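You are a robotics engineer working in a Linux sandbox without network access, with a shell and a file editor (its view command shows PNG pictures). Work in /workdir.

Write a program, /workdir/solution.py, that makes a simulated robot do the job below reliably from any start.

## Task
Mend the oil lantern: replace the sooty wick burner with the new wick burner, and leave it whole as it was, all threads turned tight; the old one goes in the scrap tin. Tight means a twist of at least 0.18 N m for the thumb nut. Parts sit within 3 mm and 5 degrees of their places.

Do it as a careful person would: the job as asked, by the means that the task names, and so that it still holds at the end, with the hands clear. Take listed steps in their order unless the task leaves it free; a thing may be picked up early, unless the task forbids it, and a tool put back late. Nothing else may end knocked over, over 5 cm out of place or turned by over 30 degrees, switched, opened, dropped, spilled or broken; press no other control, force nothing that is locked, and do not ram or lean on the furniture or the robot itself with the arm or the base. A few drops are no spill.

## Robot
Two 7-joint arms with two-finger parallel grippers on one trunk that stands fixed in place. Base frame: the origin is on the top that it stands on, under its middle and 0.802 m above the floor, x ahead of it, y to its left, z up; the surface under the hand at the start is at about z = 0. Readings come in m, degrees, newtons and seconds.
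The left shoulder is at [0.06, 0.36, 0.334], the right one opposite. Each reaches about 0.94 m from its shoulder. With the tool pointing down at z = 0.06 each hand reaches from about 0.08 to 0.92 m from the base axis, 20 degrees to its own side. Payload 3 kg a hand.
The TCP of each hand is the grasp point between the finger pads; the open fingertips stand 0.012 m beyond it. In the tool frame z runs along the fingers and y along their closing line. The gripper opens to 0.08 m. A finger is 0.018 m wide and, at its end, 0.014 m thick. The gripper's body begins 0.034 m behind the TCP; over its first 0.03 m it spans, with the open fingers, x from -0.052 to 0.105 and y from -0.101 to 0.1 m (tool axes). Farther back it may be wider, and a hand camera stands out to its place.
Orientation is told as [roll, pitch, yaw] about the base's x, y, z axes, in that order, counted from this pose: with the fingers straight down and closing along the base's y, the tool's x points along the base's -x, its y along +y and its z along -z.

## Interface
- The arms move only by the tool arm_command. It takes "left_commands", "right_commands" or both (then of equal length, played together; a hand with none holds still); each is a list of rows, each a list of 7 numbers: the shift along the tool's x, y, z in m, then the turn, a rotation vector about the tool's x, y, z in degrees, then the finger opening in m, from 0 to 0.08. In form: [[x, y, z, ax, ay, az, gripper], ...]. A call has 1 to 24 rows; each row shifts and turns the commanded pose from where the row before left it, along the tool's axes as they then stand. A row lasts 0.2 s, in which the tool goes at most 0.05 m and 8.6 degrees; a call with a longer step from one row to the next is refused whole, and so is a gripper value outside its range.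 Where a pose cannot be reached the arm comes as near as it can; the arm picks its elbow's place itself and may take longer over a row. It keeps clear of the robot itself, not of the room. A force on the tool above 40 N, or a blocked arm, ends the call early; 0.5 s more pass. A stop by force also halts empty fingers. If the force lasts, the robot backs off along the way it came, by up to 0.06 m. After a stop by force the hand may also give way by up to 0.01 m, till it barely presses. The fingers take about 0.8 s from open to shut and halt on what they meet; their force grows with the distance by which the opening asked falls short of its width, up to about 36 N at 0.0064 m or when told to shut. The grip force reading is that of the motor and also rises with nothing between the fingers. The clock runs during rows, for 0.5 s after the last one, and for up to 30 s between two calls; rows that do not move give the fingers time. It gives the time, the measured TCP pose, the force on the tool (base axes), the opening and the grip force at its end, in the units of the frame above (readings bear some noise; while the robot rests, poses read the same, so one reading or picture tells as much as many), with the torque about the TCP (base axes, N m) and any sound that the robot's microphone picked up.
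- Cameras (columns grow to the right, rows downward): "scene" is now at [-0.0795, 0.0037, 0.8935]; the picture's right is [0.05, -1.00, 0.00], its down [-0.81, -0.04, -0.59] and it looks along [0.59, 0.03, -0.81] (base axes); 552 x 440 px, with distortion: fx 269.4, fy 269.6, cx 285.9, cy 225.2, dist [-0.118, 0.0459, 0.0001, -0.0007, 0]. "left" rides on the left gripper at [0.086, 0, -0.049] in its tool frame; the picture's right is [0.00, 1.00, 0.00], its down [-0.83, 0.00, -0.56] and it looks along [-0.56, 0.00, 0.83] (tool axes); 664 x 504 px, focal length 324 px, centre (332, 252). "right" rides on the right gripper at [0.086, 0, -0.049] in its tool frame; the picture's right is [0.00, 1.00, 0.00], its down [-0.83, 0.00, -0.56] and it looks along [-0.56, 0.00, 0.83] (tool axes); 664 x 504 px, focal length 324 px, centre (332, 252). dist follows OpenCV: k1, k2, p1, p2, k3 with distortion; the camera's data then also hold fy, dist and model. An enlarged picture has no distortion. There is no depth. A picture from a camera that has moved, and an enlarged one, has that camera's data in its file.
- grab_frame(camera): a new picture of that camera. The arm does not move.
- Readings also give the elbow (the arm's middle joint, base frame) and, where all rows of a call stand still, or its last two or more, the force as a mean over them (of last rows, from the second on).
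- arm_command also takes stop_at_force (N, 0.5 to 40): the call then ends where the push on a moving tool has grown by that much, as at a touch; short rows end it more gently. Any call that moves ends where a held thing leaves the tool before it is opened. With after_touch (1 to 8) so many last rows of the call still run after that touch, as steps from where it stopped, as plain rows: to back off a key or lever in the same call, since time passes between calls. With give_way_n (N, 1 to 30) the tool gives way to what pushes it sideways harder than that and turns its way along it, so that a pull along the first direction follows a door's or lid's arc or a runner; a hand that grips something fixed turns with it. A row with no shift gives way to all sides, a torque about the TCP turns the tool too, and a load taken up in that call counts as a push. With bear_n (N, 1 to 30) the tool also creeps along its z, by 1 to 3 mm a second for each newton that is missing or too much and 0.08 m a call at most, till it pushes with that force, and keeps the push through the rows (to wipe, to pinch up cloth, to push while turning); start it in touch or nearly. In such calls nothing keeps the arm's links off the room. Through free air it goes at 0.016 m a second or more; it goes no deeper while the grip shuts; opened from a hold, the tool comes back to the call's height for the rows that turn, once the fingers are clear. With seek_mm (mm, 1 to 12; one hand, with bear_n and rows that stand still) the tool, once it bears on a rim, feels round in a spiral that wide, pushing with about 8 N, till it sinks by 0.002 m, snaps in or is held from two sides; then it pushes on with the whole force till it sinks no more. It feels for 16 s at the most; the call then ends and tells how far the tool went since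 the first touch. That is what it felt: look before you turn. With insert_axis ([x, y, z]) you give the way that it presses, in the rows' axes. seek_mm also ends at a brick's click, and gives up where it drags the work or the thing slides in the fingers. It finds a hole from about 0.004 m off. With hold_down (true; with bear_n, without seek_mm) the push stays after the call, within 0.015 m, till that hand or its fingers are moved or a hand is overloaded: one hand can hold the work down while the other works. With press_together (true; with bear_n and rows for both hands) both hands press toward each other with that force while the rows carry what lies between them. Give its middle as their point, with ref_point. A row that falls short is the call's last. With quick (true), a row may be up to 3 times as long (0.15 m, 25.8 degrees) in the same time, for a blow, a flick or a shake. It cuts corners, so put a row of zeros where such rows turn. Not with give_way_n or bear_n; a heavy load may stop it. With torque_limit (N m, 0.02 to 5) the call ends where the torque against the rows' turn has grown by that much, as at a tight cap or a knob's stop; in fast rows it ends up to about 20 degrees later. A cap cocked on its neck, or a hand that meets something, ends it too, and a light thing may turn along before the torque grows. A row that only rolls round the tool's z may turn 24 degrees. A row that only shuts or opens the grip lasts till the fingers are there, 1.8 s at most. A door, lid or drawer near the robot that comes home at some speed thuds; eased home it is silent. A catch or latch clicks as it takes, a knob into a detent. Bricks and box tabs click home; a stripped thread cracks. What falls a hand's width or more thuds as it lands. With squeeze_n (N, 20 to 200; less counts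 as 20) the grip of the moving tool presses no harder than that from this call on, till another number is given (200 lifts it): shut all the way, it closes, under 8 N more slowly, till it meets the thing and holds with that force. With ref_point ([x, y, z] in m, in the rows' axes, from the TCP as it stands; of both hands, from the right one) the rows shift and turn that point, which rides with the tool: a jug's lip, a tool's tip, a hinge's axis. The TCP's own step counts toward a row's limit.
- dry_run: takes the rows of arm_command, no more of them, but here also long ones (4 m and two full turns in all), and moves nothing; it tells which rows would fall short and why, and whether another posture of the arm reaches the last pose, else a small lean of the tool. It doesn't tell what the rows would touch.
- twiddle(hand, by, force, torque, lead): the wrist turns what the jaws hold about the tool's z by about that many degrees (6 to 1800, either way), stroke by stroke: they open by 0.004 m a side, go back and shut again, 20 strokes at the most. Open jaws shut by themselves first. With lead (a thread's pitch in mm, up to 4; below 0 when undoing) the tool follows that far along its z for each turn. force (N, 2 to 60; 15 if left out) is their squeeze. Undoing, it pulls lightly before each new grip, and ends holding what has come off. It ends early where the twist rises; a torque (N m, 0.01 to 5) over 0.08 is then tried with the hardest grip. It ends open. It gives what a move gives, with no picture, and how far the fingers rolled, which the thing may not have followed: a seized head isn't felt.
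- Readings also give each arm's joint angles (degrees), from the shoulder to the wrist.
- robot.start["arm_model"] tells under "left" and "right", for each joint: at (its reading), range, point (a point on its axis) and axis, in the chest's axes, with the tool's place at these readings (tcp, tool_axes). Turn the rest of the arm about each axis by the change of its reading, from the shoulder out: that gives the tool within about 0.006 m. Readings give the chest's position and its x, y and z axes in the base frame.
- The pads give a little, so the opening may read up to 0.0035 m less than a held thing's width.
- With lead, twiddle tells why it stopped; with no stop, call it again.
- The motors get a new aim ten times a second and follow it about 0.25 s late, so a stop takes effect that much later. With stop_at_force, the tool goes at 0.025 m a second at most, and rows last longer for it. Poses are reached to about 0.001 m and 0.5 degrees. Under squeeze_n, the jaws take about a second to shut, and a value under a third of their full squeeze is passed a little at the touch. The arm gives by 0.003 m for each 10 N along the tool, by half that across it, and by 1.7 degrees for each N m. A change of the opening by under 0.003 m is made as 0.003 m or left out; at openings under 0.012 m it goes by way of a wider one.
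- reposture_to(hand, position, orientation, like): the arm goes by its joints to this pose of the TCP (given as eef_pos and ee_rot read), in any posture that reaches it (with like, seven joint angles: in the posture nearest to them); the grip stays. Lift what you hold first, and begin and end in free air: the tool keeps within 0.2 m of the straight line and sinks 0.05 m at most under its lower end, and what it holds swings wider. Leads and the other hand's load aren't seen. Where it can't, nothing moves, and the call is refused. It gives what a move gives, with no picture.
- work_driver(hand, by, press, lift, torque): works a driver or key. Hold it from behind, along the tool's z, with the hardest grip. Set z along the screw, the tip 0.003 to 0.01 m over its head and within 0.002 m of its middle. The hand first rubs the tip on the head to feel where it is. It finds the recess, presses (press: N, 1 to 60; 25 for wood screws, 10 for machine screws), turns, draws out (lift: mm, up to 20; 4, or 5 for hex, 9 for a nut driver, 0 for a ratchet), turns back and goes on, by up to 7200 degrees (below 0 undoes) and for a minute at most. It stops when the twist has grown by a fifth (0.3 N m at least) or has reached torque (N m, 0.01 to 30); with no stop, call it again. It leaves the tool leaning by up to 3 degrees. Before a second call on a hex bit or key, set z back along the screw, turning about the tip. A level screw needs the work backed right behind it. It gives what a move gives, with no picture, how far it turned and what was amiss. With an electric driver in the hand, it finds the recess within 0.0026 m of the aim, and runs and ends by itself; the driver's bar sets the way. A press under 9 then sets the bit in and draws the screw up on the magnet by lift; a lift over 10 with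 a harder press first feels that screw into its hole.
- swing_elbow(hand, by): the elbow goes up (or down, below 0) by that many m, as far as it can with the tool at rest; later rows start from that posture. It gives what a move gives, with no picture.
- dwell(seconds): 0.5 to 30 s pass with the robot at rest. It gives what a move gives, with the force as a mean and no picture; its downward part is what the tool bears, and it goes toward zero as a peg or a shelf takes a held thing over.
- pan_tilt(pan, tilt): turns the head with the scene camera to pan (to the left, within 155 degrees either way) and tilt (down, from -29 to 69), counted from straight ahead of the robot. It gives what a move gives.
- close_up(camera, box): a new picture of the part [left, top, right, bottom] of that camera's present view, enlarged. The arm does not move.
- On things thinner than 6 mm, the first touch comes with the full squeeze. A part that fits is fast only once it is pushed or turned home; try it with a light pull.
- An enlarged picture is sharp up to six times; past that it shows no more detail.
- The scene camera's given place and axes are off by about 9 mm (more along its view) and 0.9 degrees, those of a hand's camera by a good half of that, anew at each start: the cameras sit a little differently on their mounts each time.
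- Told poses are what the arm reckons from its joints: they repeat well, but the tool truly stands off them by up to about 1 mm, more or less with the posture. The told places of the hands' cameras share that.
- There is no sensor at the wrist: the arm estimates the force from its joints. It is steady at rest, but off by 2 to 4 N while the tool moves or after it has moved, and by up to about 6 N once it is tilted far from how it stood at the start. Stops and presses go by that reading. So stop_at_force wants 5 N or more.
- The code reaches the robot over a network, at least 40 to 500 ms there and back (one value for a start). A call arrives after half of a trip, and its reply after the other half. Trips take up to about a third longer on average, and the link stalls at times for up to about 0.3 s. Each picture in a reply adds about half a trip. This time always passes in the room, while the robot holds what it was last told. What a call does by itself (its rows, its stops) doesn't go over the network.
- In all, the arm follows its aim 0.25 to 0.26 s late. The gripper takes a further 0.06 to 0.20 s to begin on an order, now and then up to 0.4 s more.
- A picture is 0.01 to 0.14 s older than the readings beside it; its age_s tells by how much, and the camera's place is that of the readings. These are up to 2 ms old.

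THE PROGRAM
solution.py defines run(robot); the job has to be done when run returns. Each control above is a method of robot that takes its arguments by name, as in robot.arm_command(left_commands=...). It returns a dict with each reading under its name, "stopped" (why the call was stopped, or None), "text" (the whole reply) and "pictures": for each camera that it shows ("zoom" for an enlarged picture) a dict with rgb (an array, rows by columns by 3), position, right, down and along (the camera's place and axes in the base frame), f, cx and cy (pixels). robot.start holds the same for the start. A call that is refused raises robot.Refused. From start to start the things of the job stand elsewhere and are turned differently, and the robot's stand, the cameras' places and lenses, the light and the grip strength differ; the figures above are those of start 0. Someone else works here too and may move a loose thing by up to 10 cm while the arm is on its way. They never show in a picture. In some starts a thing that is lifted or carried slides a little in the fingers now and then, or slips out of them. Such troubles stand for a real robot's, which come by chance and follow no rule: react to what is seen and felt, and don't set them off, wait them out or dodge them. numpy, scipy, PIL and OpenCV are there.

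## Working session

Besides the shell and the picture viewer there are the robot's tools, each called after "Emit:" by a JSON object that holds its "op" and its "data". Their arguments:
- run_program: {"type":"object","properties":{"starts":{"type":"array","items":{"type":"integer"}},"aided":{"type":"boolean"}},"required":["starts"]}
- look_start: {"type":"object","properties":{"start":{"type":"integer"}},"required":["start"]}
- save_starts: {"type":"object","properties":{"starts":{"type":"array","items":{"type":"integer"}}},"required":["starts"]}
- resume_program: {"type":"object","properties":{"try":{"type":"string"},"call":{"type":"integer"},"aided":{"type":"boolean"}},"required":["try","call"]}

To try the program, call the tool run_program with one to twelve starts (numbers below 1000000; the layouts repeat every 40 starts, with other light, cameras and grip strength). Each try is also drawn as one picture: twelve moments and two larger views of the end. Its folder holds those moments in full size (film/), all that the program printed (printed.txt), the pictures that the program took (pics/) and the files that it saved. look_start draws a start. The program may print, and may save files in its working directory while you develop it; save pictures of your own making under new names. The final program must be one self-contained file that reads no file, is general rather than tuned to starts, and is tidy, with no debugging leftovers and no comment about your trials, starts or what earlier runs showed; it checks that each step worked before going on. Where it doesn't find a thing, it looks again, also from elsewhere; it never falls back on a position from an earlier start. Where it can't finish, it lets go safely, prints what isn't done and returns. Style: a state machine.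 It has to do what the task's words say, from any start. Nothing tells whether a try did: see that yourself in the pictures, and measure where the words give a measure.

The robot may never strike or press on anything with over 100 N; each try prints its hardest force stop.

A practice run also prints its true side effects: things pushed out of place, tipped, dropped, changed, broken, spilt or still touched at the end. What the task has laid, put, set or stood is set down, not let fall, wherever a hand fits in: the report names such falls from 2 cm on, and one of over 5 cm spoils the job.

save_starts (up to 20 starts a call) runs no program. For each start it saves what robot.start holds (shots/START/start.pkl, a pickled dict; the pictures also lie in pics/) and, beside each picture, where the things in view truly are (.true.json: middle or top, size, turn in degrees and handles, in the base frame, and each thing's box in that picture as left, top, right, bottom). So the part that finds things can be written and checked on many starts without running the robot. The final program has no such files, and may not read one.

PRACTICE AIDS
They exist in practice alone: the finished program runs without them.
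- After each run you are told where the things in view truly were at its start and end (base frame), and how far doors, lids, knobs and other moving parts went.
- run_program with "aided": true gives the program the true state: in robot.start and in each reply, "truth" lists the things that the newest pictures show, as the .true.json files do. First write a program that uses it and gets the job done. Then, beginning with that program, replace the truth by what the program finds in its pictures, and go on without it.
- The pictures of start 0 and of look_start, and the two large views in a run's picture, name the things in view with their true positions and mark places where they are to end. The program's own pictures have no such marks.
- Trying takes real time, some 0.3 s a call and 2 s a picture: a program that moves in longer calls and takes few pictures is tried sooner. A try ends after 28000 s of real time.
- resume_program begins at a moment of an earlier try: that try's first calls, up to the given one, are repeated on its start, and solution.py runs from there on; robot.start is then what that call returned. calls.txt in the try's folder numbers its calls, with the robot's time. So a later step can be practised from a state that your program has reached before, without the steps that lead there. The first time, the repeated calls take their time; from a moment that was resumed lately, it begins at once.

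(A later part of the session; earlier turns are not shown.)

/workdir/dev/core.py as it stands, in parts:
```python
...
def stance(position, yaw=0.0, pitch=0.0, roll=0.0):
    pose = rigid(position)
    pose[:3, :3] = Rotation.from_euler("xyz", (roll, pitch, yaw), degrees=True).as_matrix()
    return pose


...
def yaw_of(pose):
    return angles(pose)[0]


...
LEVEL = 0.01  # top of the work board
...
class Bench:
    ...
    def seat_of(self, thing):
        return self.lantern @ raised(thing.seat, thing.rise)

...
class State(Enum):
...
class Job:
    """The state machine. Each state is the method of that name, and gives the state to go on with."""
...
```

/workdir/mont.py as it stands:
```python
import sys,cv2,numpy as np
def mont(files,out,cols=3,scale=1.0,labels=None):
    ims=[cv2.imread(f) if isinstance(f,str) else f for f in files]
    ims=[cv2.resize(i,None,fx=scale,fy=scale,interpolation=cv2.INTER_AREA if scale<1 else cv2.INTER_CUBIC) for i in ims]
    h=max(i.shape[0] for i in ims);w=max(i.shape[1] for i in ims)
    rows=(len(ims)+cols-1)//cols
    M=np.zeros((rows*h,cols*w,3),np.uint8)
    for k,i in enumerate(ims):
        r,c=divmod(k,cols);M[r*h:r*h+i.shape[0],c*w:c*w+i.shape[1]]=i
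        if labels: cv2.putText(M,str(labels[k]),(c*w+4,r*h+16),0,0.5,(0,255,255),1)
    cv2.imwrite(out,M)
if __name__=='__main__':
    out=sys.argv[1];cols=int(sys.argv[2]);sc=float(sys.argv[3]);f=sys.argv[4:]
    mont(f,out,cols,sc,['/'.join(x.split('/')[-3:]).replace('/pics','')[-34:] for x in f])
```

```bash
cd /workdir; sed -n 1200,1623p solution.py
```

```text
        self.lower(tilted(-0.004, 0.005, 10))
        lift = self.hand.pose[2, 3] - tilted(-0.004, 0, 10)[2, 3] + 0.0005
        for slide, tilt in ((0.001, 10), (0.0015, 5), (0.002, 0)):
            self.go(tilted(slide, lift, tilt), 0.002, stop_at_force=12)
        return self.lower(target) < 0.003

    # ---- working a nut

    def centre_on(self, nut, turn):
        """Measures the nut on its stud and brings the open fingers round it, at this turn from the posts' line."""
        for _ in range(3):
            view = self.look()
            self.see_lantern(view)
            pose = self.see_seated(nut, [view])
            yaws = self.bench.within_wrist(pose[:3, 3], [yaw_of(self.bench.lantern)], STROKE / 2 - 5)
            yaws = [yaw + turn for yaw in yaws if abs(yaw + turn - yaw_of(self.hand.aim)) < 60]
            if not yaws:
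                raise Setback("the lantern has turned farther than the wrist can follow")
            target = stance(pose[:3, 3] + (0, 0, NUT.grip), yaws[0])
            if self.hand.aim[2, 3] - target[2, 3] < 0.01:
                self.go(target, 0.005)
                return pose
            self.go(target, 0.005, stop_at_force=8)
        raise Setback(f"the fingers do not get round the {nut.name}")

    def stroke(self, nut, angle, **limit):
        """Turns the nut, lets go and turns back; tells whether the limit cut that short."""
        start = yaw_of(self.hand.aim)
        self.pinch(nut)
        self.hand.roll(angle)
        stopped = bool(limit) and self.hand.send(**limit)
        self.roll_back(start)
        return stopped

    def roll_back(self, yaw):
        self.hand.gap = NUT.gap
        self.hand.row()
        self.hand.roll(yaw - yaw_of(self.hand.aim))
        self.hand.send()

    def comes_free(self, nut, pose):
        """Lifts the nut a little. If the lantern comes along, it puts both back."""
        self.pinch(nut)
        self.see_lantern(self.look())
        self.now_holding(nut, pose)
        start = self.hand.aim
        self.go(raised(start, 0.004), 0.001)
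        view, shape = self.look(), self.bench.lantern_shape()
        view.screen(points_of(NUT.shape, view.hand @ self.grasp))
        stayed, came = (fit([view], shape, raised(self.bench.lantern, lift), TURNING, (4, 3, 2)) for lift in (0, 0.004))
        if came.quality > stayed.quality:
            self.go(start, 0.001)
            self.held, nut.fitted = None, True
            self.hand.grip(NUT.gap)
        return not nut.fitted

    def twist(self):
        """Rolls the hand on by a small step; gives the torque that the wrist then reads."""
        self.hand.roll(-STROKE / 9, 5)
        self.hand.send()
        return self.hand.reading("wrist_torque")[2]

    def turn_till_tight(self, nut, idle):
        """Makes one stroke in small steps, bearing down so that the lantern stays put.

        The nut is tight once the wrist feels the twist and the nut holds against the hand, that is,
        its knurls force the jaws apart or the lantern stirs. To drag the lantern round takes more than that twist.
        """
        before, twists, widths = yaw_of(self.bench.lantern), [], [self.pinch(nut)]
        self.hand.row_to(raised(self.hand.aim, -0.0025))
        for step in range(9):
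            twists.append(self.twist() - idle)
            widths.append(self.hand.width)
            if step % 2 or max(twists) > 0.75 * TIGHT:
                self.see_lantern(self.look())
                dragged = turn_between(yaw_of(self.bench.lantern), before)
                holds = widths[-1] - min(widths) > 0.0005 or dragged > 2.5
                if holds and max(twists) > TIGHT or dragged > 8:
                    return True
        return False

    # ---- states of the job

    def survey(self):
        """Moves the left hand out of the way, and finds the board and the lantern."""
        bench = self.bench
        Hand(self.robot, "left").move(stance(IDLE_PLACE))
        self.travel(stance(SURVEY_PLACES[0]))
        self.mount, self.grey = np.eye(4), grey_of(self.robot.grab_frame(camera="right")["pictures"]["right"])
        self.overview = self.look_over_table()
        middles = lattice(0.62 + ticks(0.1, 0.1), ticks(0.2, 0.1) - 0.15, (LEVEL,))
        guesses = [stance(middle, yaw) for middle in middles for yaw in ticks(12, 3)]
        board = locate(self.overview, BOARD, guesses, lattice(ticks(0.05, 0.01), ticks(0.05, 0.01)), TURNING, blur=5)
        bench.board = board.pose
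        view = self.overview[self.visits[State.SURVEY] % len(self.overview)]
        lantern = search([view], bench.lantern_shape(), bench.all_over(), np.arange(-20, 160, 15), blur=5)
        if board.quality < 0.1 or lantern.quality < 0.25:
            raise Setback("cannot find the lantern on the board")
        bench.lantern = lantern.pose
        return State.CALIBRATE

    def calibrate(self):
        """Finds where the camera really sits on the hand, from views of the lantern all round."""
        bench, shape, views = self.bench, self.bench.lantern_shape(), []
        for yaw, aside, height in ((-20, 0.06, 0.29), (40, -0.06, 0.29), (110, 0.06, 0.27), (190, -0.05, 0.27),
                                   (160, 0, 0.23), (85, 0, 0.23), (10, 0, 0.23)):
            self.travel(bench.leaning(np.r_[bench.lantern[:2, 3] + aside * unit(yaw + 90), height], yaw))
            views.append(self.look())
            if len(views) == 1:
                bench.lantern = search(views, shape, [bench.lantern[:3, 3]], yaw_of(bench.lantern) + ticks(10, 5)).pose
        seen = fit(views, shape, bench.lantern, TURNING, (30, 30, 20, 15, 10, 6, 4, 3, 2, 2), (0.01,) * 3 + (1,) * 3)
        if seen.quality < 0.7:
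            raise Setback("the views of the lantern do not agree")
        bench.lantern, self.mount = seen.pose, inv(views[0].told) @ views[0].camera
        self.first_yaw = yaw_of(seen.pose)
        self.overview += views
        return State.TAKE_STOCK

    def take_stock(self):
        """Finds the tin, the new burner and the bare parts of the board, and allots the parking spots."""
        bench, views = self.bench, self.overview
        for view in views:
            view.camera = view.told @ self.mount
        bench.board = fit(views[:len(SURVEY_PLACES)], BOARD, bench.board, TURNING, (12, 8, 4, 2)).pose
        cells = carry(bench.board, lattice(*(ticks(half - 0.015, 0.005) for half in BOARD_HALF)))
        bare = np.zeros(len(cells), bool)
        for view in views:
            pixels = view.pixels(cells)
            bare |= view.shows(pixels) & (sample(view.cue("grey"), pixels[:, None])[:, 0] > 0.7)
            for part in bench.lantern_shape():
                view.screen(carry(bench.lantern, part.points))
        tin = search(views, TIN, bench.all_over(), np.arange(0, 180, 15), blur=5)
        if tin.quality < 0.3:
            raise Setback("cannot find the scrap tin")
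        new = search(views, NEW_BURNER.shape, bench.all_over())
        bench.tin, bench.new.pose, bench.new.astray = tin.pose, new.pose, new.quality < NEW_BURNER.sure
        if not bench.new.astray:
            bare |= norm(cells - new.pose[:3, 3], axis=1) < NEW_BURNER.radius + 0.006
        bench.clutter = cells[~bare, :2]
        for thing in (bench.chimney, bench.hood, *bench.nuts):
            thing.spot = bench.free_spot(thing)
        return State.NEXT_TASK

    def next_task(self):
        """Chooses the state for the first open task, from how its thing now lies."""
        if not self.tasks:
            return State.FIND_LANTERN if self.lantern_lost else State.INSPECT
        thing, goal = self.tasks[0]
        if not self.held and self.hand.gap != thing.kind.gap:
            self.hand.grip(thing.kind.gap)
        self.rise(0.01)
        self.unwind()
        if self.lantern_lost:
            return State.FIND_LANTERN
        if self.held:
            return State.STAND_UP if thing.astray and goal is not State.SCRAP else goal
        if thing.astray:
            return State.HUNT
        if not thing.fitted:
            return State.APPROACH
        if thing.kind is NUT:
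            return State.SCREW_DOWN if goal is State.FIT else State.UNSCREW
        return self.task_done() if goal is State.FIT and not thing.fell else State.TAKE_OFF

    def unscrew(self):
        """Runs a nut up its stud, and some strokes on to be sure. One that is at the top already is only lifted."""
        nut, goal = self.tasks[0]
        self.hover_at_seat(nut, -STROKE / 2)
        spare = None
        for _ in range(24):
            pose = self.centre_on(nut, -STROKE / 2)
            at_top = nut.rise > THREAD_LENGTH - 0.0007
            spare = 4 * (not at_top) if spare is None else spare - at_top
            if spare <= 0 and self.comes_free(nut, pose):
                self.go(raised(self.hand.aim, 0.01), 0.002, stop_at_force=12)
                self.rise(0.01)
                return goal
            for _ in range(2):
                self.stroke(nut, STROKE)
        raise Setback(f"the {nut.name} does not come loose")

    def take_off(self):
        thing, goal = self.tasks[0]
        yaw = self.hover_at_seat(thing)
        seat = self.bench.seat_of(thing)
        self.take(thing, seat, stance(seat[:3, 3] + (0, 0, thing.kind.grip), yaw))
        return goal

    def approach(self):
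        """Looks at a standing thing from a little way off, and again from right above it."""
        thing = self.tasks[0].thing
        self.see_standing(thing, self.look_at(thing.pose[:3, 3], self.bench.pick_yaw(thing)))
        if not self.bench.stands_free(thing):
            thing.missed += 1
            return State.HUNT
        self.hover_over(thing)
        self.see_standing(thing, self.look(), leeway=0.008)
        return State.PICK_UP

    def pick_up(self):
        thing, goal = self.tasks[0]
        self.take(thing, thing.pose, stance(thing.pose[:3, 3] + (0, 0, thing.kind.grip), yaw_of(self.hand.aim)))
        return goal

    def park(self):
        """Stands the held thing on a bare spot of the board, and sees that it stays there."""
        thing = self.held
        thing.spot = self.bench.free_spot(thing)
        self.set_down(self.holding_at(rigid(thing.spot), self.bench.best_yaw(thing.spot, thing)), LEVEL)
        self.see_standing(thing, self.look())
        return self.task_done()

    def scrap(self):
        """Looks for the tin afresh and sets the held burner down in it."""
        bench, old = self.bench, self.held
        places = bench.tin[:3, 3] + lattice(ticks(0.1, 0.1), ticks(0.1, 0.1))
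        views = [self.look_at(bench.tin[:3, 3], bench.bearing(bench.tin[:3, 3]))]
        if self.visits[State.SCRAP] > 1:
            views, places = views + self.look_over_table(), bench.all_over()
        seen = search(views, TIN, places, np.arange(0, 180, 15), blur=5)
        if seen.quality < 0.3:
            raise Setback("cannot find the scrap tin")
        bench.tin = seen.pose
        yaw = bench.best_yaw(bench.tin[:3, 3], old, [yaw_of(bench.tin) + 90])
        self.set_down(bench.leaning(bench.tin[:3, 3], yaw), LEVEL + TIN_FLOOR)
        if old.astray:
            return State.HUNT
        self.see_standing(old, self.look())
        return self.task_done() if bench.is_in_tin(old) else State.HUNT

    def fit(self):
        """Feels the held thing into its seat. A nut is started on its thread before it is let go."""
        thing, bench = self.held, self.bench
        is_nut, lead_in = thing.kind is NUT, thing.kind.lead_in
        thing.rise = THREAD_LENGTH * is_nut
        yaw = self.hover_at_seat(thing, STROKE / 2 * is_nut)
        target = self.holding_at(bench.seat_of(thing), yaw)
        self.go(raised(target, self.hand.aim[2, 3] - target[2, 3]))
        self.go(raised(target, lead_in + 0.012), 0.005, stop_at_force=8)
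        if not (self.dip_in(target) if thing is bench.chimney else self.feel_in(target, lead_in)):
            thing.astray = self.visits[State.FIT] % 2 == 0  # every other time, it is taken afresh
            raise Setback(f"the {thing.name} does not go into its place")
        thing.fitted = True
        if is_nut:
            axis = (self.hand.aim @ self.grasp)[:3, 3]
            for _ in range(12):
                self.hand.row_to(rigid(axis, (0, 0, -STROKE / 12)) @ rigid(-axis) @ self.hand.aim)
            self.hand.send()
            self.open_fingers()
            self.roll_back(yaw)
            return State.SCREW_DOWN
        self.let_go()
        if thing is not bench.chimney:  # the glass does not show against the base; the hood's seating proves it
            self.see_seated(thing, [self.look()])
        return self.task_done()

    def screw_down(self):
        """Runs a nut down its stud, watching it sink, till it is nearly home."""
        nut = self.tasks[0].thing
        if norm(self.hand.aim[:3, 3] - self.bench.seat_of(nut)[:3, 3]) > 0.025:
            self.hover_at_seat(nut, STROKE / 2)
        rises, stiff = [], False
        while len(rises) < 5 or rises[-5] - rises[-1] > 0.0008:
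            self.centre_on(nut, STROKE / 2)
            rises.append(nut.rise)
            if stiff or nut.rise < 0.0013:
                return State.TIGHTEN
            stiff = any(self.stroke(nut, -STROKE, torque_limit=0.35) and nut.rise < 0.002 for _ in range(2))
        if nut.rise < 0.002:
            return State.TIGHTEN
        print(f"The {nut.name} does not run down its thread, so it is started again.")
        return State.UNSCREW

    def tighten(self):
        """Reads the wrist's torque with open fingers, then twists the nut till it is tight and down."""
        nut, start = self.tasks[0].thing, yaw_of(self.hand.aim)
        idle = np.mean([self.twist() for _ in range(9)])
        self.roll_back(start)
        for _ in range(12):
            tight = self.turn_till_tight(nut, idle)
            self.hand.grip(NUT.gap)
            self.roll_back(start)
            if tight:
                self.see_seated(nut, [self.look()])
                if nut.rise < 0.002:
                    self.rise(0.01)
                    nut.rise = 0.0
                    return self.task_done()
            self.centre_on(nut, STROKE / 2)
        raise Setback(f"the {nut.name} does not tighten")

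    def inspect(self):
        """Looks at the finished lantern from all round, and takes up again what does not sit in its place."""
        bench = self.bench
        views = self.look_around(bench.lantern[:3, 3])
        self.see_lantern(views[1])
        for thing in (bench.hood, *bench.nuts):
            self.tasks.append(Task(thing, State.FIT))
            if abs(self.see_seated(thing, views) - bench.lantern @ thing.seat)[:3, 3].max() > 0.003:
                raise Setback(f"the {thing.name} does not sit in its place")
            self.tasks.pop()
        if abs(turn_between(self.first_yaw, yaw_of(bench.lantern))) > MAX_TURN:
            return State.TURN_BACK
        print("The lantern is mended.")
        return State.WITHDRAW

    def withdraw(self):
        """Sets down what the hand still holds, and takes the hand out of the way."""
        self.unwind()
        if self.held:
            spot = self.bench.free_spot(self.held)
            self.set_down(stance(spot, self.bench.best_yaw(spot, self.held)), LEVEL)
        if self.hand.gap == 0:
            self.hand.grip(min(self.hand.width + 0.012, FULLY_OPEN))
        self.travel(stance(SURVEY_PLACES[0]))
        return State.DONE

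    # ---- states for putting things right

    def find_lantern(self):
        """Seeks the lantern all over the board. Unless the nuts show otherwise, it has turned by the lesser way."""
        bench, shape = self.bench, self.bench.lantern_shape()
        yaws = yaw_of(bench.lantern) + ticks(90, 15)
        rough = search(self.look_over_table(), shape, bench.all_over(), yaws, blur=5).pose
        views = self.look_around(rough[:3, 3])
        same, opposite = (fit(views, shape, rough @ stance((0, 0, 0), turn), TURNING) for turn in (0, 180))
        seen = opposite if opposite.quality > same.quality + 0.04 else same
        if seen.quality < 0.3:
            raise Setback("cannot find the lantern")
        bench.lantern, self.lantern_lost = seen.pose, False
        return State.NEXT_TASK

    def hunt(self):
        """Looks for a stray thing around its last place, then all over the table, and sees how it lies."""
        bench, (thing, goal), kind = self.bench, self.tasks[0], self.tasks[0].thing.kind
        thing.astray, place, turn = True, np.r_[thing.pose[:2, 3], LEVEL], -15 * (self.visits[State.HUNT] % 3)
        self.unwind()
        views = self.look_around(place, turn)
        seen = self.see_fallen(thing, views, place + lattice((-0.05, 0.05), (-0.05, 0.05)))
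        if seen.quality < kind.plain:
            everywhere = bench.all_over(0.1) - (0, 0, LEVEL / 2)
            lead = self.see_fallen(thing, views + self.look_over_table(), everywhere, tilts=(0, 90))
            middle = points_of(kind.shape, lead.pose).mean(0)
            place = np.r_[middle[:2], LEVEL]
            there = self.see_fallen(thing, self.look_around(place, turn), [place, place - (0, 0, LEVEL)])
            seen = max(seen, there, key=lambda sighting: sighting.quality)
            if there.quality < kind.plain:
                self.doubtful = [*self.doubtful[-3:], middle]
            if seen.quality < max(0.7 * kind.plain, kind.sure):
                raise Setback(f"cannot find the {thing.name}")
        thing.pose = seen.pose
        if bench.is_seated(thing):
            thing.fitted, thing.astray = True, False
            thing.rise = max(thing.pose[2, 3] - (bench.lantern @ thing.seat)[2, 3], 0) * (thing.kind is NUT)
            return State.NEXT_TASK
        if goal is State.SCRAP and bench.is_in_tin(thing):
            return State.RETRIEVE if thing.fell and bench.way_to_take(thing) is not None else self.task_done()
        if not bench.stands_free(thing):
            return State.RETRIEVE
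        thing.pose, thing.astray = stance((*thing.pose[:2, 3], LEVEL), yaw_of(thing.pose)), False
        if goal is State.PARK:
            return self.task_done()
        if thing.missed < 2:
            return State.APPROACH
        self.hover_over(thing)  # it hardly shows in a single view, so the views from all round have to do
        return State.PICK_UP

    def retrieve(self):
        """Takes hold of a stray thing as it lies, or first makes room for that."""
        thing, chimney = self.tasks[0].thing, self.bench.chimney
        thing.astray = True
        target = self.bench.way_to_take(thing)
        if target is None:
            if thing is not chimney and not chimney.fitted and norm((chimney.pose - thing.pose)[:2, 3]) < 0.12:
                self.tasks.insert(0, Task(chimney, State.PARK))
                raise Setback(f"the chimney stands too near the {thing.name}")
            return State.SHOVE
        self.travel(raised(target @ rigid((0, 0, 0.05)), 0.03))
        self.go(target @ rigid((0, 0, 0.05)), 0.005, stop_at_force=8)
        self.take(thing, thing.pose, target)
        return State.NEXT_TASK

    def shove(self):
        """Pushes a thing that the fingers cannot get round into a better place."""
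        bench, thing = self.bench, self.tasks[0].thing
        upturned = thing is bench.hood and tilt_of(thing.pose) > 130
        start, end = upturned and bench.way_to_tip(thing) or bench.way_to_shove(thing)
        self.hand.grip(0.0)
        self.travel(raised(start, 0.06))
        self.go(start, 0.005, stop_at_force=8)
        if self.hand.move(end, 0.004, stop_at_force=10):
            bench.blocked.append(end)
        thing.pose, self.lantern_lost = end @ inv(start) @ thing.pose, True
        self.go(start, 0.01)
        self.rise()
        return State.NEXT_TASK

    def stand_up(self):
        self.set_down(self.bench.way_to_stand(self.held, self.grasp), LEVEL)
        return State.HUNT

    def turn_back(self):
        """Turns the whole lantern back by its knob, after the work on the nuts has dragged it round."""
        bench, turn = self.bench, turn_between(yaw_of(self.bench.lantern), self.first_yaw)
        knob = stance(bench.seat_of(bench.hood)[:3, 3] + (0, 0, HOOD.grip), bench.seat_yaw(bench.nuts[0]))
        self.hand.grip(HOOD.gap)
        self.travel(raised(knob, 0.04))
        self.go(knob, 0.005, stop_at_force=8)
        self.pinch(bench.hood)
        self.hand.roll(np.clip(turn, -40, 40), 2)
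        self.hand.send()
        self.hand.grip(HOOD.gap)
        return State.FIND_LANTERN

    def give_up(self):
        for thing, goal in self.tasks:
            print(f"Not done: {goal.name.lower()} the {thing.name}.")
        if not self.tasks:
            print("Not done: the lantern did not pass the last look.")
        return State.WITHDRAW


def run(robot):
    Job(robot).run()
```

```bash
cd /workdir; ls; d=$(ls -d */055_start12008 2>/dev/null | head -1); echo $d; ls $d | head; cat $d/printed.txt | head -40; sed -n 265,300p $d/calls.txt | cut -c1-200; cat dev/hook.py; cat dev/t8.py; cat dev/res.py; cat dev/inj2.py
```

```text
__pycache__
cues.py
dev
e1.py
e2.py
e3.py
lib0.py
mont.py
pics
runs
shots
solution.py
start0
summ.py
sv.py
v
runs/055_start12008
calls.txt
film
film.png
pics
printed.txt
solution.py
PARK: the first thumb nut slipped out of the fingers
TAKE_OFF: the hood slipped out of the fingers
TAKE_OFF: the sooty burner slipped out of the fingers
SHOVE: there is no room to get at the sooty burner
SHOVE: there is no room to get at the sooty burner
SHOVE: there is no room to get at the sooty burner
SHOVE: there is no room to get at the sooty burner
SHOVE: there is no room to get at the sooty burner
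SHOVE: there is no room to get at the sooty burner
SHOVE: there is no room to get at the sooty burner
SHOVE: there is no room to get at the sooty burner
SHOVE: there is no room to get at the sooty burner
SHOVE: there is no room to get at the sooty burner
SHOVE: there is no room to get at the sooty burner
SHOVE: there is no room to get at the sooty burner
SHOVE: there is no room to get at the sooty burner
SHOVE: there is no room to get at the sooty burner
SHOVE: there is no room to get at the sooty burner
SHOVE: there is no room to get at the sooty burner
Not done: scrap the sooty burner.
Not done: fit the new burner.
Not done: fit the chimney.
Not done: fit the hood.
Not done: fit the first thumb nut.
Not done: fit the second thumb nut.
265 540.5 s arm_command
266 544.6 s arm_command
267 547.6 s arm_command
268 550.1 s arm_command
269 553.9 s arm_command
270 555.6 s arm_command
271 558.1 s arm_command
272 558.2 s grab_frame
273 561.0 s arm_command
274 563.7 s arm_command
275 566.4 s arm_command
276 566.6 s grab_frame
277 570.8 s arm_command
278 574.9 s arm_command
279 576.4 s arm_command
280 579.4 s arm_command
281 581.2 s arm_command
282 582.7 s arm_command
283 585.6 s arm_command
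284 589.9 s arm_command
285 590.1 s grab_frame
286 594.6 s arm_command
287 594.9 s grab_frame
288 599.5 s arm_command
289 599.7 s grab_frame
290 619.0 s arm_command
291 623.7 s arm_command
292 623.9 s grab_frame
293 628.5 s arm_command
294 628.7 s grab_frame
295 633.2 s arm_command
296 633.4 s grab_frame
297 649.9 s arm_command
298 653.9 s arm_command
299 654.1 s grab_frame
300 658.7 s arm_command


# ======== dev hooks ========
import pickle as _pk, time as _tm, traceback as _tb
np.set_printoptions(precision=4, suppress=True, linewidth=220)
_LOG = open('log.txt', 'w')
_S = dict(n=0, truth=None, recs=[], t=0.0)
def _log(*a): print(*a, file=_LOG, flush=True)
_print = print
def print(*a, **k):
    _print(*a, **k)
    if 'file' not in k: _print('!!!!', *a, file=_LOG, flush=True)
def _fmt(p): return f"({p[0,3]*1000:.1f},{p[1,3]*1000:.1f},{p[2,3]*1000:.1f}) y{angles(p)[0]:.1f} p{angles(p)[1]:.1f} r{angles(p)[2]:.1f}"
_SH = {'lantern base': 'L', 'new wick burner': 'new', 'glass chimney': 'ch', 'lantern hood': 'hd', 'thumb nut': 'n', 'sooty wick burner': 'old', 'scrap tin': 'tin'}
class _Proxy:
    def __init__(s, r): s._r = r; s.start = r.start; s.Refused = r.Refused; s.last = {}
    def __getattr__(s, name):
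        f = getattr(s._r, name)
        def call(**k):
            rep = f(**k); _S['n'] += 1
            if name in ('grab_frame', 'close_up'):
                for p in rep['pictures'].values(): p['n'] = _S['n']
                if 'truth' in rep:
                    _log(f"#{_S['n']} T", ' '.join(f"{_SH[t['name']]}({t['centre'][0]*1000:.0f},{t['centre'][1]*1000:.0f},{t['foot_top_z'][0]*1000:.0f} y{t['yaw']:.0f}{' t%d' % t['tilt'] if t['tilt'] else ''})" for t in rep['truth'] if t['name'] in _SH and 'centre' in t))
                else: _log(f"#{_S['n']} pic")
            else:
                _S['t'] = rep['time_s']
                if name != 'arm_command': _log(f"#{_S['n']} {name} {k} J{rep['right_joint angles']} {rep['right_eef_pos']} {rep['right_ee_rot']} {rep['stopped']}")
            return rep
        return call
_vi = View.__init__
def _view_init(s, picture, hand, mount, grey):
    _vi(s, picture, hand, mount, grey); s.n = picture.get('n', 0); s.grey = grey; s.off = np.array(picture['position']) - s.told[:3, 3]
View.__init__ = _view_init
_send = Hand.send
def _send2(s, **o):
    aim = s.aim.copy(); n = len(s.rows); r = _send(s, **o); rep = s.reply
    extra = ' | '.join(l for l in rep['text'].split('\n') if not l.startswith(('chest', 'head', 'left', 'right', 'time', 'stops so far')))
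    _log(f"#{_S['n']} {rep['time_s']:.0f}s {s.side[0]} {n}r {_fmt(aim)} e{np.round((s.pose-aim)[:3,3]*1000,1)} {np.round(angles(s.pose)-angles(aim),1)} F{s.reading('ft_force')} Tz{s.reading('wrist_torque')[2]} w{s.reading('width')*1000:.1f}/{s.gap*1000:.0f} J{','.join('%.0f' % j for j in s.reading('joint angles'))} {' '.join(f'{k[:4]}{v}' for k, v in o.items())} {extra.replace('(right hand)', '')[:110]}")
    return r
Hand.send = _send2
_depth = [0]
def _wrapfit(f, name):
    def g(views, shape, *a, **k):
        _depth[0] += 1; t0 = _tm.process_time()
        try: r = f(views, shape, *a, **k)
        finally: _depth[0] -= 1
        if not _depth[0]:
            who = _tb.extract_stack()[-2].name; extra = f' tilt{tilt_of(r.pose):.0f} head{heading_of(r.pose[:3,2]):.0f} mid{np.round(points_of(shape, r.pose).mean(0)*1000)}' if who == 'see_fallen' else ''
            _log(f"    [{len(_S['recs'])}] {who}.{name} {[v.n for v in views]} {_fmt(r.pose)} q{r.quality:.2f} {_tm.process_time()-t0:.1f}s{extra}")
            _S['recs'].append(dict(who=who, name=name, views=[dict(n=v.n, camera=v.camera, told=v.told, hand=v.hand, off=v.off, grey=v.grey, screens=[h.corners for h in v.screens]) for v in views], shape=[tuple(p) for p in shape], args=a, kw={x: y for x, y in k.items() if x != 'credible'}, pose=r.pose, q=r.quality))
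        return r
    return g
fit = _wrapfit(fit, 'fit'); locate = _wrapfit(locate, 'locate'); search = _wrapfit(search, 'search')
_RESUME = None; _SNAPS = {}
def _snap(s, name):
    import copy
    pick = lambda o: {k: v for k, v in vars(o).items() if isinstance(v, (np.ndarray, float, int)) or k in ('offsets', 'doubtful')}
    th = s.bench.things
    _SNAPS[_S['n']] = copy.deepcopy(dict(state=name, job=pick(s), bench=pick(s.bench), things=[{k: v for k, v in vars(t).items() if k != 'kind'} for t in th],
        tasks=[(th.index(t), g.name) for t, g in s.tasks], held=th.index(s.held) if s.held else None, aim=s.hand.aim, gap=s.hand.gap))
def _restore(s):
    global _RESUME
    d, _RESUME = _RESUME, None
    th = s.bench.things
    vars(s).update(d['job']); vars(s.bench).update(d['bench'])
    for t, v in zip(th, d['things']): vars(t).update(v)
    s.tasks = [Task(th[i], State[g]) for i, g in d['tasks']]
    s.held = None if d['held'] is None else th[d['held']]
    s.hand.aim, s.hand.gap = d['aim'], d['gap']
    return _first(s, State[d['state'].upper()])
def _first(s, state): return state
def _wrapstate(name):
    f = getattr(Job, name)
    def g(s):
        _log(f"== {name.upper()} {s.tasks[0].thing.name if s.tasks else ''} t={_S['t']:.0f} call {_S['n']}")
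        if name == 'survey' and _RESUME: return _restore(s)
        _snap(s, name)
        r = f(s)
        if name == 'calibrate': _log('mount', _fmt(s.mount))
        if name == 'take_stock': _log('spots', [t.spot for t in s.bench.things], 'clutter', len(s.bench.clutter))
        return r
    setattr(Job, name, g)
for _st in State:
    if _st is not State.DONE: _wrapstate(_st.name.lower())
_sh = Job.see_held
def _sh2(s, *a, **k):
    r = _sh(s, *a, **k); _log('      grasp', _fmt(s.grasp)); return r
Job.see_held = _sh2
def run(robot):
    try: Job(_Proxy(robot)).run()
    except Exception:
        _log(_tb.format_exc()); raise
    finally: _pk.dump(_S['recs'], open('recs.pkl', 'wb')); _pk.dump(_SNAPS, open('snaps.pkl', 'wb'))
from ov import *
import time
def load(r,call):
    S=pickle.load(open(rundir(r)+'/snaps.pkl','rb'))
    d=S[call];b=Bench(np.zeros(2));vars(b).update(d['bench'])
    for t,x in zip(b.things,d['things']): vars(t).update(x)
    return b
if __name__=='__main__':
    b=load('031_start21',283);t=time.time();h=b.way_to_take(b.new);print(coordinates(h),b.clearance(h,b.new),time.time()-t, np.sum(norm(b.clutter-(.657,-.346),axis=1)<.03))
    for d in sorted(glob.glob('/workdir/runs/031*')):
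        r=d.split('/')[-1];b=load(r,24)
        for t in b.things: t.spot=None
        out=[]
        for t in (b.chimney,b.hood,*b.nuts):
            t.spot=b.free_spot(t);out.append(b.open_cells(t)[1].max())
        # all parked
        for t in (b.chimney,b.hood,*b.nuts): t.pose=stance(t.spot);t.fitted=False
        tp=[]
        for t in (b.nuts[0],b.new,b.chimney):
            spot,yaw=b.turning_place(t);place=spot+(0,0,t.kind.grip)
            tp.append((np.round(spot[:2],2),round(yaw),[round(1000*b.clearance(stance(place,yaw,p),t)) for p in PITCHES[[0,-1]]]))
        print(r,np.round(out,3),tp)
# res.py run call [extra.py]: build a solution.py that goes on from the snapshot at that call
import sys,glob,pickle,base64,py_compile
run=sorted(glob.glob(f'/workdir/runs/{sys.argv[1]}*'))[0]
d=pickle.load(open(run+'/snaps.pkl','rb'))[int(sys.argv[2])]
t=open('/workdir/dev/core.py').read()+open('/workdir/dev/hook.py').read()
t+=f"\nimport base64\n_RESUME=_pk.loads(base64.b64decode({base64.b64encode(pickle.dumps(d))!r}))\n"
if len(sys.argv)>3: t+=open(sys.argv[3]).read()
open('/workdir/solution.py','w').write(t);py_compile.compile('/workdir/solution.py',doraise=True);print('built',d['state'])

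# ======== test drops over the lantern ========
_PLAN = None
def _plan(s):
    rng = np.random.default_rng(int(abs(s.robot.start['right_eef_pos'][0]) * 1e4) + _SEED)
    return {int(10 - k): rng.uniform(0.1, 1) for k in rng.choice(_TASKS, _COUNT, replace=False)}
_go = Job.go
def _go2(s, target, pace=0.04, **o):
    global _PLAN
    if _PLAN is None: _PLAN = _plan(s); _log('plan', _PLAN)
    way = (target - s.hand.aim)[:3, 3]
    if s.held and abs(way[2]) > 0.021 and norm(way[:2]) < 0.01 and len(s.tasks) in _PLAN and norm((target - s.bench.lantern)[:2, 3]) < 0.07:
        share = _PLAN.pop(len(s.tasks))
        c = coordinates(s.hand.aim); c += share * (coordinates(target) - c)
        _go(s, stance(c[:3], *c[3:]), pace)
        if s.held:
            s.hand.grip(min(s.held.kind.gap + 0.01, 0.08)); s.hand.move(raised(s.hand.aim, max(0.03, s.travel_height() - s.hand.aim[2, 3]))); s.hand.grip(0.0)
            _log('TESTDROP', s.held.name, share)
            s.held.pose = stance(c[:3], *c[3:]) @ s.grasp
            s.check_grip()
    return _go(s, target, pace, **o)
Job.go = _go2
_SEED, _COUNT, _TASKS = 5, 3, [3, 4, 5, 6]
```

```bash
cd /workdir; cat dev/mk.sh; sh dev/mk.sh; cat dev/t29.py; cat dev/ov.py | head -60; ls runs | tail -30
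```

```text
#!/bin/sh
cd /workdir/dev && cat core.py hook.py > ../solution.py && python3 -m py_compile ../solution.py && echo built
built
import glob,pickle,collections,sys
from core import *
from t8 import load
rng=np.random.default_rng(1); C=collections.Counter()
for f in sorted(glob.glob('/workdir/runs/046*')+glob.glob('/workdir/runs/05[01]*')):
    S=pickle.load(open(f+'/snaps.pkl','rb')); done=set()
    for call,d in S.items():
        if d['state']!='pick_up' or d['tasks'][0][0] in done: continue
        done.add(d['tasks'][0][0])
        b=load(f.split('/')[-1],call); th=b.things[d['tasks'][0][0]]; p0=th.pose.copy()
        for _ in range(4):
            th.pose=rigid((*rng.uniform(.05,.1)*unit(rng.uniform(0,360)),0))@p0
            pts=points_of(th.kind.shape,th.pose)[::4,:2]; ob=b.obstacles(th)
            if (norm(pts[:,None]-ob[:,:2],axis=2)-ob[:,3]).min()<0.008: continue
            if (abs(carry(inv(b.board),points_of(th.kind.shape,th.pose))[:,:2])>BOARD_HALF).any(): continue
            r='free' if b.stands_free(th) else 'retrieve' if b.way_to_take(th) is not None else 'shove'
            if r=='shove':
                try: b.way_to_shove(th)
                except Setback: r='none'
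                print(f[-11:],th.name,r,np.round(th.pose[:2,3],3),'lantern %.3f tin %.3f reach %.3f'%(norm((th.pose-b.lantern)[:2,3]),norm((th.pose-b.tin)[:2,3]),norm(th.pose[:2,3]-b.shoulder)),flush=True)
            C[th.name.split()[-1],r]+=1
print(sorted(C.items()))
# overlay recorded fits: python3 ov.py run cols scale rec[,rec..]   (rec or rec:viewindex, or pN for a bare picture)
import sys,json,glob,pickle,cv2,numpy as np
from core import *
sys.path.insert(0,'/workdir')
from mont import mont
np.set_printoptions(precision=4,suppress=True,linewidth=200)
LENS0=np.array([[0,0.8271,0.562,-0.086],[1,0,0,0],[0,0.562,-0.8271,0.049],[0,0,0,1]])
def rundir(r): return sorted(glob.glob(f'/workdir/runs/{r}*'))[0]
def picture(run,n):
    ns=[int(l.split()[0]) for l in open(run+'/calls.txt') if 'grab_frame' in l or 'close_up' in l]
    F=[x for x in sorted(glob.glob(f'{run}/pics/*.png'),key=lambda x:int(x.split('/')[-1].split('_')[0])) if not x.split('/')[-1].startswith('000')]
    assert len(ns)==len(F),(len(ns),len(F))
    f=F[ns.index(n)]
    p=json.load(open(f[:-3]+'json'));p['rgb']=cv2.imread(f)[:,:,::-1];return p
def mkview(run,d):
    v=View(picture(run,d['n']),d['hand'] if 'hand' in d else d['told']@inv(LENS0),inv(d['told'])@d['camera'],d['grey']);v.screens=[Hull(c) for c in d['screens']];return v
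def recs(run): return pickle.load(open(run+'/recs.pkl','rb'))
def draw(v,shape,pose,scale=2,label=''):
    im=cv2.resize((np.clip(v.rgb*185,0,255)).astype(np.uint8)[:,:,::-1],None,fx=scale,fy=scale,interpolation=cv2.INTER_CUBIC)
    for cue,X,N in v.outline(shape,pose):
        f=v.pixels(carry(pose,X));o,s=v.edges(cue,f,N,2)
        for p,oo,ss in zip(f,o,s):
            cv2.circle(im,tuple(np.round(((p+.5)*scale-.5)*8).astype(int)),12,(0,0,255) if not ss else (255,0,255) if abs(oo)>1.2 else (255,255,0),-1,cv2.LINE_AA,3)
    cv2.putText(im,label,(8,36),0,1.1,(0,255,255),2)
    return im
if __name__=='__main__':
    ims=[]
    for spec in sys.argv[3:]:
        r,items=spec.split('/');run=rundir(r);R=recs(run)
        for it in items.split(','):
            if it[0]=='p':
                im=cv2.resize(picture(run,int(it[1:]))['rgb'][:,:,::-1].copy(),None,fx=2,fy=2);cv2.putText(im,f'{r} {it}',(8,36),0,1.1,(0,255,255),2);ims.append(im);continue
            i,k=(it.split(':')+['0'])[:2];rec=R[int(i)];d=rec['views'][int(k)]
            ims.append(draw(mkview(run,d),[Part(*p) for p in rec['shape']],rec['pose'],label=f"{r} [{i}] {rec['who']} #{d['n']} q{rec['q']:.2f}"))
    mont(ims,'/workdir/v/m1.png',int(sys.argv[1]),float(sys.argv[2]))
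051_start96
051_start97
051_start98
051_start99
052_start99
053_start99
054_start107
054_start108
054_start109
054_start110
054_start111
054_start112
054_start113
054_start114
054_start115
054_start116
054_start117
054_start118
055_start10807
055_start1199
055_start12008
055_start13209
055_start14410
055_start2400
055_start3601
055_start4802
055_start6003
055_start7204
055_start8405
055_start9606
```

Emit:
{"op": "run_program", "data": {"starts": [12008], "aided": true}}

```text
start 12008: the program ran to its end; ended at 1368 s after 745 calls; force stops 0; side effects: none; picture: runs/056_start12008/film.png
truly, at the start (base frame, m): lantern base middle [0.588, -0.051, 0.088], turned 82.0 degrees; new wick burner middle [0.684, -0.234, 0.033], turned -71.0 degrees; glass chimney middle [0.588, -0.051, 0.1], turned 82.0 degrees; lantern hood middle [0.588, -0.051, 0.17], turned 82.0 degrees; thumb nut middle [0.58, -0.102, 0.163], turned 82.0 degrees; thumb nut middle [0.596, 0.001, 0.163], turned 82.0 degrees; sooty wick burner middle [0.588, -0.051, 0.073], turned 82.0 degrees; scrap tin top [0.647, 0.159, 0.014], turned 90.0 degrees; grey work board middle [0.631, -0.171, 0.01], turned 90.0 degrees; scrap tin middle [0.647, 0.159, 0.025], turned 90.0 degrees; lantern leaflet middle [0.281, -0.119, 0.133], turned 99.0 degrees
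truly, at the end (base frame, m): lantern base middle [0.585, -0.051, 0.088], turned 80.0 degrees; new wick burner middle [0.584, -0.051, 0.073], turned -7.0 degrees; glass chimney middle [0.585, -0.05, 0.1], turned 93.0 degrees; lantern hood middle [0.584, -0.052, 0.17], turned 80.0 degrees; thumb nut middle [0.575, -0.102, 0.163], turned 152.0 degrees; thumb nut middle [0.594, 0.0, 0.163], turned 139.0 degrees; sooty wick burner middle [0.651, 0.163, 0.037], turned 35.0 degrees; scrap tin top [0.648, 0.159, 0.014], turned 90.0 degrees; lantern leaflet middle [0.281, -0.119, 0.133], turned 99.0 degrees
APPROACH: the chimney does not stand where it should
PICK_UP: the chimney slipped out of the fingers
The lantern is mended.
```

```bash
cd /workdir/dev; grep -n "^== " ../runs/056_start12008/log.txt | sed -n 1,40p; cat x7.py
```

```text
1:== SURVEY first thumb nut t=0 call 0
13:== CALIBRATE first thumb nut t=12 call 9
31:== TAKE_STOCK first thumb nut t=42 call 23
36:== NEXT_TASK first thumb nut t=42 call 23
38:== UNSCREW first thumb nut t=59 call 24
171:== PARK first thumb nut t=226 call 120
181:== NEXT_TASK second thumb nut t=243 call 128
183:== UNSCREW second thumb nut t=248 call 129
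317:== PARK second thumb nut t=414 call 225
326:== NEXT_TASK hood t=433 call 232
329:== TAKE_OFF hood t=439 call 234
337:== PARK hood t=452 call 240
346:== NEXT_TASK chimney t=472 call 247
349:== TAKE_OFF chimney t=478 call 249
357:== PARK chimney t=495 call 255
366:== NEXT_TASK sooty burner t=513 call 262
369:== TAKE_OFF sooty burner t=518 call 264
378:== SCRAP sooty burner t=538 call 271
390:== NEXT_TASK new burner t=559 call 280
392:== APPROACH new burner t=563 call 281
400:== PICK_UP new burner t=571 call 286
405:== FIT new burner t=584 call 290
421:== NEXT_TASK chimney t=608 call 300
424:== APPROACH chimney t=613 call 302
433:== NEXT_TASK chimney t=621 call 307
435:== HUNT chimney t=624 call 308
444:== APPROACH chimney t=637 call 314
452:== PICK_UP chimney t=665 call 319
458:== NEXT_TASK chimney t=676 call 323
461:== HUNT chimney t=680 call 325
470:== APPROACH chimney t=694 call 331
478:== PICK_UP chimney t=723 call 336
483:== FIT chimney t=737 call 340
501:== NEXT_TASK hood t=769 call 353
504:== APPROACH hood t=773 call 355
512:== PICK_UP hood t=781 call 360
517:== FIT hood t=794 call 364
532:== NEXT_TASK first thumb nut t=814 call 373
534:== APPROACH first thumb nut t=816 call 374
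542:== PICK_UP first thumb nut t=824 call 379

_td = Job.task_done
def _td2(s):
    r = _td(s); return State.WITHDRAW
Job.task_done = _td2
```

```bash
cd /workdir/dev; cat > x12.py <<'EOF'

def _first(s, state):
    b = s.bench
    b.lantern = stance((0.583, -0.046, LEVEL), yaw_of(b.lantern) + 3)
    b.chimney.pose = stance((0.536, -0.281, LEVEL)); b.hood.pose = stance((0.586, -0.431, LEVEL), 82)
    b.nuts[0].pose = stance((0.736, -0.172, LEVEL)); b.nuts[1].pose = stance((0.756, -0.252, LEVEL))
    b.old.pose, b.old.fitted, b.old.astray, b.old.fell = b.seat_of(b.old), False, True, True
    s.hand.aim, s.hand.gap = s.hand.pose, b.old.kind.gap
    s.lantern_lost = True
    return State.NEXT_TASK
_td = Job.task_done
def _td2(s):
    r = _td(s); return State.WITHDRAW
Job.task_done = _td2
MAX_VISITS = 4
EOF
python3 res.py 056_start12008 264 x12.py
```

```text
built take_off
```

Emit:
{"op": "resume_program", "data": {"try": "055_start12008", "call": 283, "aided": true}}

```text
start 12008: the program ran to its end; ended at 752 s after 42 calls; force stops 0; side effects: none; picture: runs/057_start12008/film.png
truly, at the start (base frame, m): lantern base middle [0.588, -0.051, 0.088], turned 82.0 degrees; new wick burner middle [0.684, -0.234, 0.033], turned -71.0 degrees; glass chimney middle [0.588, -0.051, 0.1], turned 82.0 degrees; lantern hood middle [0.588, -0.051, 0.17], turned 82.0 degrees; thumb nut middle [0.58, -0.102, 0.163], turned 82.0 degrees; thumb nut middle [0.596, 0.001, 0.163], turned 82.0 degrees; sooty wick burner middle [0.588, -0.051, 0.073], turned 82.0 degrees; scrap tin top [0.647, 0.159, 0.014], turned 90.0 degrees; grey work board middle [0.631, -0.171, 0.01], turned 90.0 degrees; scrap tin middle [0.647, 0.159, 0.025], turned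 90.0 degrees; lantern leaflet middle [0.281, -0.119, 0.133], turned 99.0 degrees
truly, at the end (base frame, m): lantern base middle [0.583, -0.046, 0.088], turned 85.0 degrees; new wick burner middle [0.683, -0.234, 0.033], turned -71.0 degrees; glass chimney middle [0.536, -0.281, 0.06], turned 43.0 degrees; lantern hood middle [0.586, -0.431, 0.029], turned 82.0 degrees; thumb nut middle [0.736, -0.172, 0.018], turned -88.0 degrees; thumb nut middle [0.756, -0.252, 0.018], turned 74.0 degrees; sooty wick burner middle [0.581, -0.021, 0.074], turned 160.0 degrees; scrap tin top [0.647, 0.159, 0.014], turned 90.0 degrees; lantern leaflet middle [0.281, -0.119, 0.133], turned 99.0 degrees
SHOVE: there is no room to get at the sooty burner
SHOVE: there is no room to get at the sooty burner
SHOVE: there is no room to get at the sooty burner
SHOVE: there is no room to get at the sooty burner
Not done: scrap the sooty burner.
Not done: fit the new burner.
Not done: fit the chimney.
Not done: fit the hood.
Not done: fit the first thumb nut.
Not done: fit the second thumb nut.
```

```bash
cd /workdir/dev; cut -c1-230 ../runs/057_start12008/log.txt | head -50; N=3 python3 ov.py 3 0.5 057/5:0,5:1,5:2 2>&1 | tail -2
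```

```text
== SURVEY first thumb nut t=0 call 0
== NEXT_TASK sooty burner t=0 call 0
== FIND_LANTERN sooty burner t=0 call 0
#1 588s r 11r (470.0,30.0,420.0) y0.0 p-0.0 r0.0 e[-0.4 -0.8 -0.2] [ 0.1 -0.1  0.1] F[0.  1.2 0.7] Tz-0.22 w47.7/48 J29,0,15,105,-0,74,44  
#2 T L(583,-46,10 y85) new(683,-234,10 y-71) ch(536,-281,10 y43) hd(586,-431,10 y82) n(736,-172,10 y-88) n(756,-252,10 y74) old(581,-21,51 y160 t81)
#3 591s r 9r (470.0,-150.0,420.0) y0.0 p-0.0 r0.0 e[ 0.2 -0.1  0.1] [ 0.1 -0.1  0.1] F[ 0.4  0.1 -0.5] Tz-0.12 w47.7/48 J21,-18,5,125,2,73,26  
#4 T L(583,-46,10 y85) new(683,-234,10 y-71) ch(536,-281,10 y43) hd(586,-431,10 y82) n(736,-172,10 y-88) n(756,-252,10 y74) old(581,-21,51 y160 t81)
#5 594s r 9r (470.0,-330.0,420.0) y0.0 p0.0 r0.0 e[-0.3 -0.   0.1] [ 0.1 -0.1  0.1] F[-0.4  0.7  0.9] Tz-0.16 w47.7/48 J13,-27,-7,133,-3,74,7  
#6 T L(583,-46,10 y85) new(683,-234,10 y-71) ch(536,-281,10 y43) hd(586,-431,10 y82) n(736,-172,10 y-88) n(756,-252,10 y74) old(581,-21,51 y160 t81)
    [0] find_lantern.search [2, 4, 6] (583.0,-46.3,10.0) y85.3 p0.0 r0.0 q0.65 6.6s
#7 604s r 14r (536.3,-8.5,203.0) y-39.0 p-0.0 r-0.0 e[ 0.5 -0.3 -0.9] [ 0.1  0.1 -0.4] F[0.1 0.6 1. ] Tz-0.2 w47.7/48 J24,17,12,117,-5,47,79  
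#8 T L(583,-46,10 y85) new(683,-234,10 y-71) ch(536,-281,10 y43) hd(586,-431,10 y82) n(736,-172,10 y-88) n(756,-252,10 y74) old(581,-21,51 y160 t81) tin(647,159,10 y90)
#9 609s r 19r (563.4,-103.0,203.0) y71.0 p0.0 r0.0 e[-0.  -0.8  0.2] [-0.2 -0.1 -0.1] F[-0.2  0.9  0.9] Tz-0.07 w47.7/48 J5,13,22,123,-7,45,-39  
#10 T L(583,-46,10 y85) new(683,-234,10 y-71) ch(536,-281,10 y43) hd(586,-431,10 y82) n(736,-172,10 y-88) n(756,-252,10 y74) old(581,-21,51 y160 t81) tin(647,159,10 y90)
#11 614s r 19r (642.9,-45.3,203.0) y181.0 p-0.0 r0.0 e[ 0.1 -0.4 -0.1] [-0.1 -0.1 -0. ] F[0.1 0.5 0.6] Tz-0.14 w47.7/48 J-1,32,34,99,-21,55,-140  
#12 T L(583,-46,10 y85) new(683,-234,10 y-71) ch(536,-281,10 y43) hd(586,-431,10 y82) n(736,-172,10 y-88) n(756,-252,10 y74) old(581,-21,51 y160 t81) tin(647,159,10 y90)
    [1] <genexpr>.fit [8, 10, 12] (582.7,-46.2,10.0) y85.0 p0.0 r0.0 q0.67 0.2s
    [2] <genexpr>.fit [8, 10, 12] (582.7,-46.2,10.0) y-95.0 p0.0 r0.0 q0.67 0.1s
== NEXT_TASK sooty burner t=614 call 12
== HUNT sooty burner t=614 call 12
#13 619s r 20r (595.4,-21.5,203.0) y63.5 p-0.0 r0.0 e[-0.1  0.2 -0.3] [ 0.  -0.2 -0.1] F[0.5 1.7 0.7] Tz-0.17 w47.7/48 J17,24,17,107,-8,50,-26  
#14 624s r 20r (547.7,2.5,203.0) y-54.0 p-0.0 r-0.0 e[-0.   0.1 -0.2] [ 0.   0.  -0.1] F[0.8 1.7 1.6] Tz-0.09 w47.7/48 J35,19,2,113,-1,48,91  
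#15 T L(583,-46,10 y85) new(683,-234,10 y-71) ch(536,-281,10 y43) hd(586,-431,10 y82) n(736,-172,10 y-88) n(756,-252,10 y74) old(581,-21,51 y160 t81) tin(647,159,10 y90)
#16 629s r 19r (549.4,-95.8,203.0) y56.0 p-0.0 r-0.0 e[-0.4  0.1  0.1] [-0.1  0.1 -0.2] F[0.1 0.8 0.4] Tz-0.1 w47.7/48 J17,11,12,125,-4,44,-25  
#17 T L(583,-46,10 y85) new(683,-234,10 y-71) ch(536,-281,10 y43) hd(586,-431,10 y82) n(736,-172,10 y-88) n(756,-252,10 y74) old(581,-21,51 y160 t81) tin(647,159,10 y90)
#18 634s r 19r (641.2,-60.5,203.0) y166.0 p-0.0 r0.0 e[-0.1  0.1 -0.2] [-0.2 -0.2 -0. ] F[0.1 0.4 0.8] Tz-0.14 w47.7/48 J5,28,25,102,-15,53,-129  
#19 T L(583,-46,10 y85) new(683,-234,10 y-71) ch(536,-281,10 y43) hd(586,-431,10 y82) n(736,-172,10 y-88) n(756,-252,10 y74) old(581,-21,51 y160 t81) tin(647,159,10 y90)
    [3] see_fallen.fit [15, 17, 19] (580.4,-45.8,49.7) y85.0 p0.0 r0.0 q0.06 0.1s tilt0 head0 mid[580. -46.  72.]
    [4] see_fallen.locate [15, 17, 19] (584.4,-43.3,70.5) y188.1 p3.4 r80.9 q0.84 6.2s tilt81 head99 mid[581. -21.  74.]
== RETRIEVE sooty burner t=634 call 19
== SHOVE sooty burner t=634 call 19
!!!! SHOVE: there is no room to get at the sooty burner
== NEXT_TASK sooty burner t=634 call 19
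== HUNT sooty burner t=634 call 19
#20 654s r 20r (601.9,-23.9,202.9) y48.5 p-0.1 r-0.0 e[-0.1 -0.   0.3] [ 0.2 -0.1  0. ] F[-0.7 -0.2  0.6] Tz0.01 w47.7/48 J24,24,9,106,-4,50,-14  
#21 659s r 20r (562.8,12.7,203.0) y-68.9 p-0.0 r0.0 e[-0.   0.2 -0.1] [ 0.1 -0.3  0.1] F[ 0.  -0.1 -0.2] Tz-0.01 w47.7/48 J45,22,-9,109,4,49,103  
#22 T L(583,-46,10 y85) new(683,-234,10 y-71) ch(536,-281,10 y43) hd(586,-431,10 y82) n(736,-172,10 y-88) n(756,-252,10 y74) old(581,-21,51 y160 t81) tin(647,159,10 y90)
#23 664s r 19r (539.3,-82.7,203.0) y41.1 p-0.0 r-0.0 e[ 0.  -0.3 -0.4] [ 0.1 -0.2  0. ] F[1. 1. 0.] Tz-0.16 w47.7/48 J27,11,3,126,-1,44,-11  
#24 T L(583,-46,10 y85) new(683,-234,10 y-71) ch(536,-281,10 y43) hd(586,-431,10 y82) n(736,-172,10 y-88) n(756,-252,10 y74) old(581,-21,51 y160 t81) tin(647,159,10 y90)
#25 668s r 19r (637.0,-72.2,203.0) y151.1 p0.0 r0.0 e[ 0.4 -0.7 -0.1] [-0.3 -0.1  0.3] F[ 0.9  0.8 -0.3] Tz-0.1 w47.7/48 J14,25,14,104,-8,52,-120  
#26 T L(583,-46,10 y85) new(683,-234,10 y-71) ch(536,-281,10 y43) hd(586,-431,10 y82) n(736,-172,10 y-88) n(756,-252,10 y74) old(581,-21,51 y160 t81) tin(647,159,10 y90)
    [5] see_fallen.fit [22, 24, 26] (583.3,-45.9,54.1) y85.0 p0.0 r0.0 q0.03 0.1s tilt0 head0 mid[583. -46.  77.]
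    [6] see_fallen.locate [22, 24, 26] (584.3,-43.3,70.2) y188.7 p-1.0 r81.0 q0.85 4.8s tilt81 head98 mid[581. -21.  74.]
== RETRIEVE sooty burner t=668 call 26
== SHOVE sooty burner t=668 call 26
!!!! SHOVE: there is no room to get at the sooty burner
== NEXT_TASK sooty burner t=668 call 26
== HUNT sooty burner t=668 call 26
#27 685s r 17r (587.5,-39.3,203.0) y56.0 p-0.1 r0.2 e[-0.4  0.4 -0.1] [ 0.3 -0.3 -0.1] F[ 1.1  1.4 -0.1] Tz-0.1 w47.7/48 J29,20,3,112,-1,48,-24  
#28 689s r 17r (537.7,-5.7,203.0) y-38.9 p-0.0 r0.0 e[-0.5 -0.1 -0.2] [-0.   0.1  0.2] F[-1.4  1.3  1.8] Tz-0.09 w47.7/48 J44,17,-7,117,3,47,73  
           ^^^^^^^^^^^^^^^
AssertionError: (79, 18)
```

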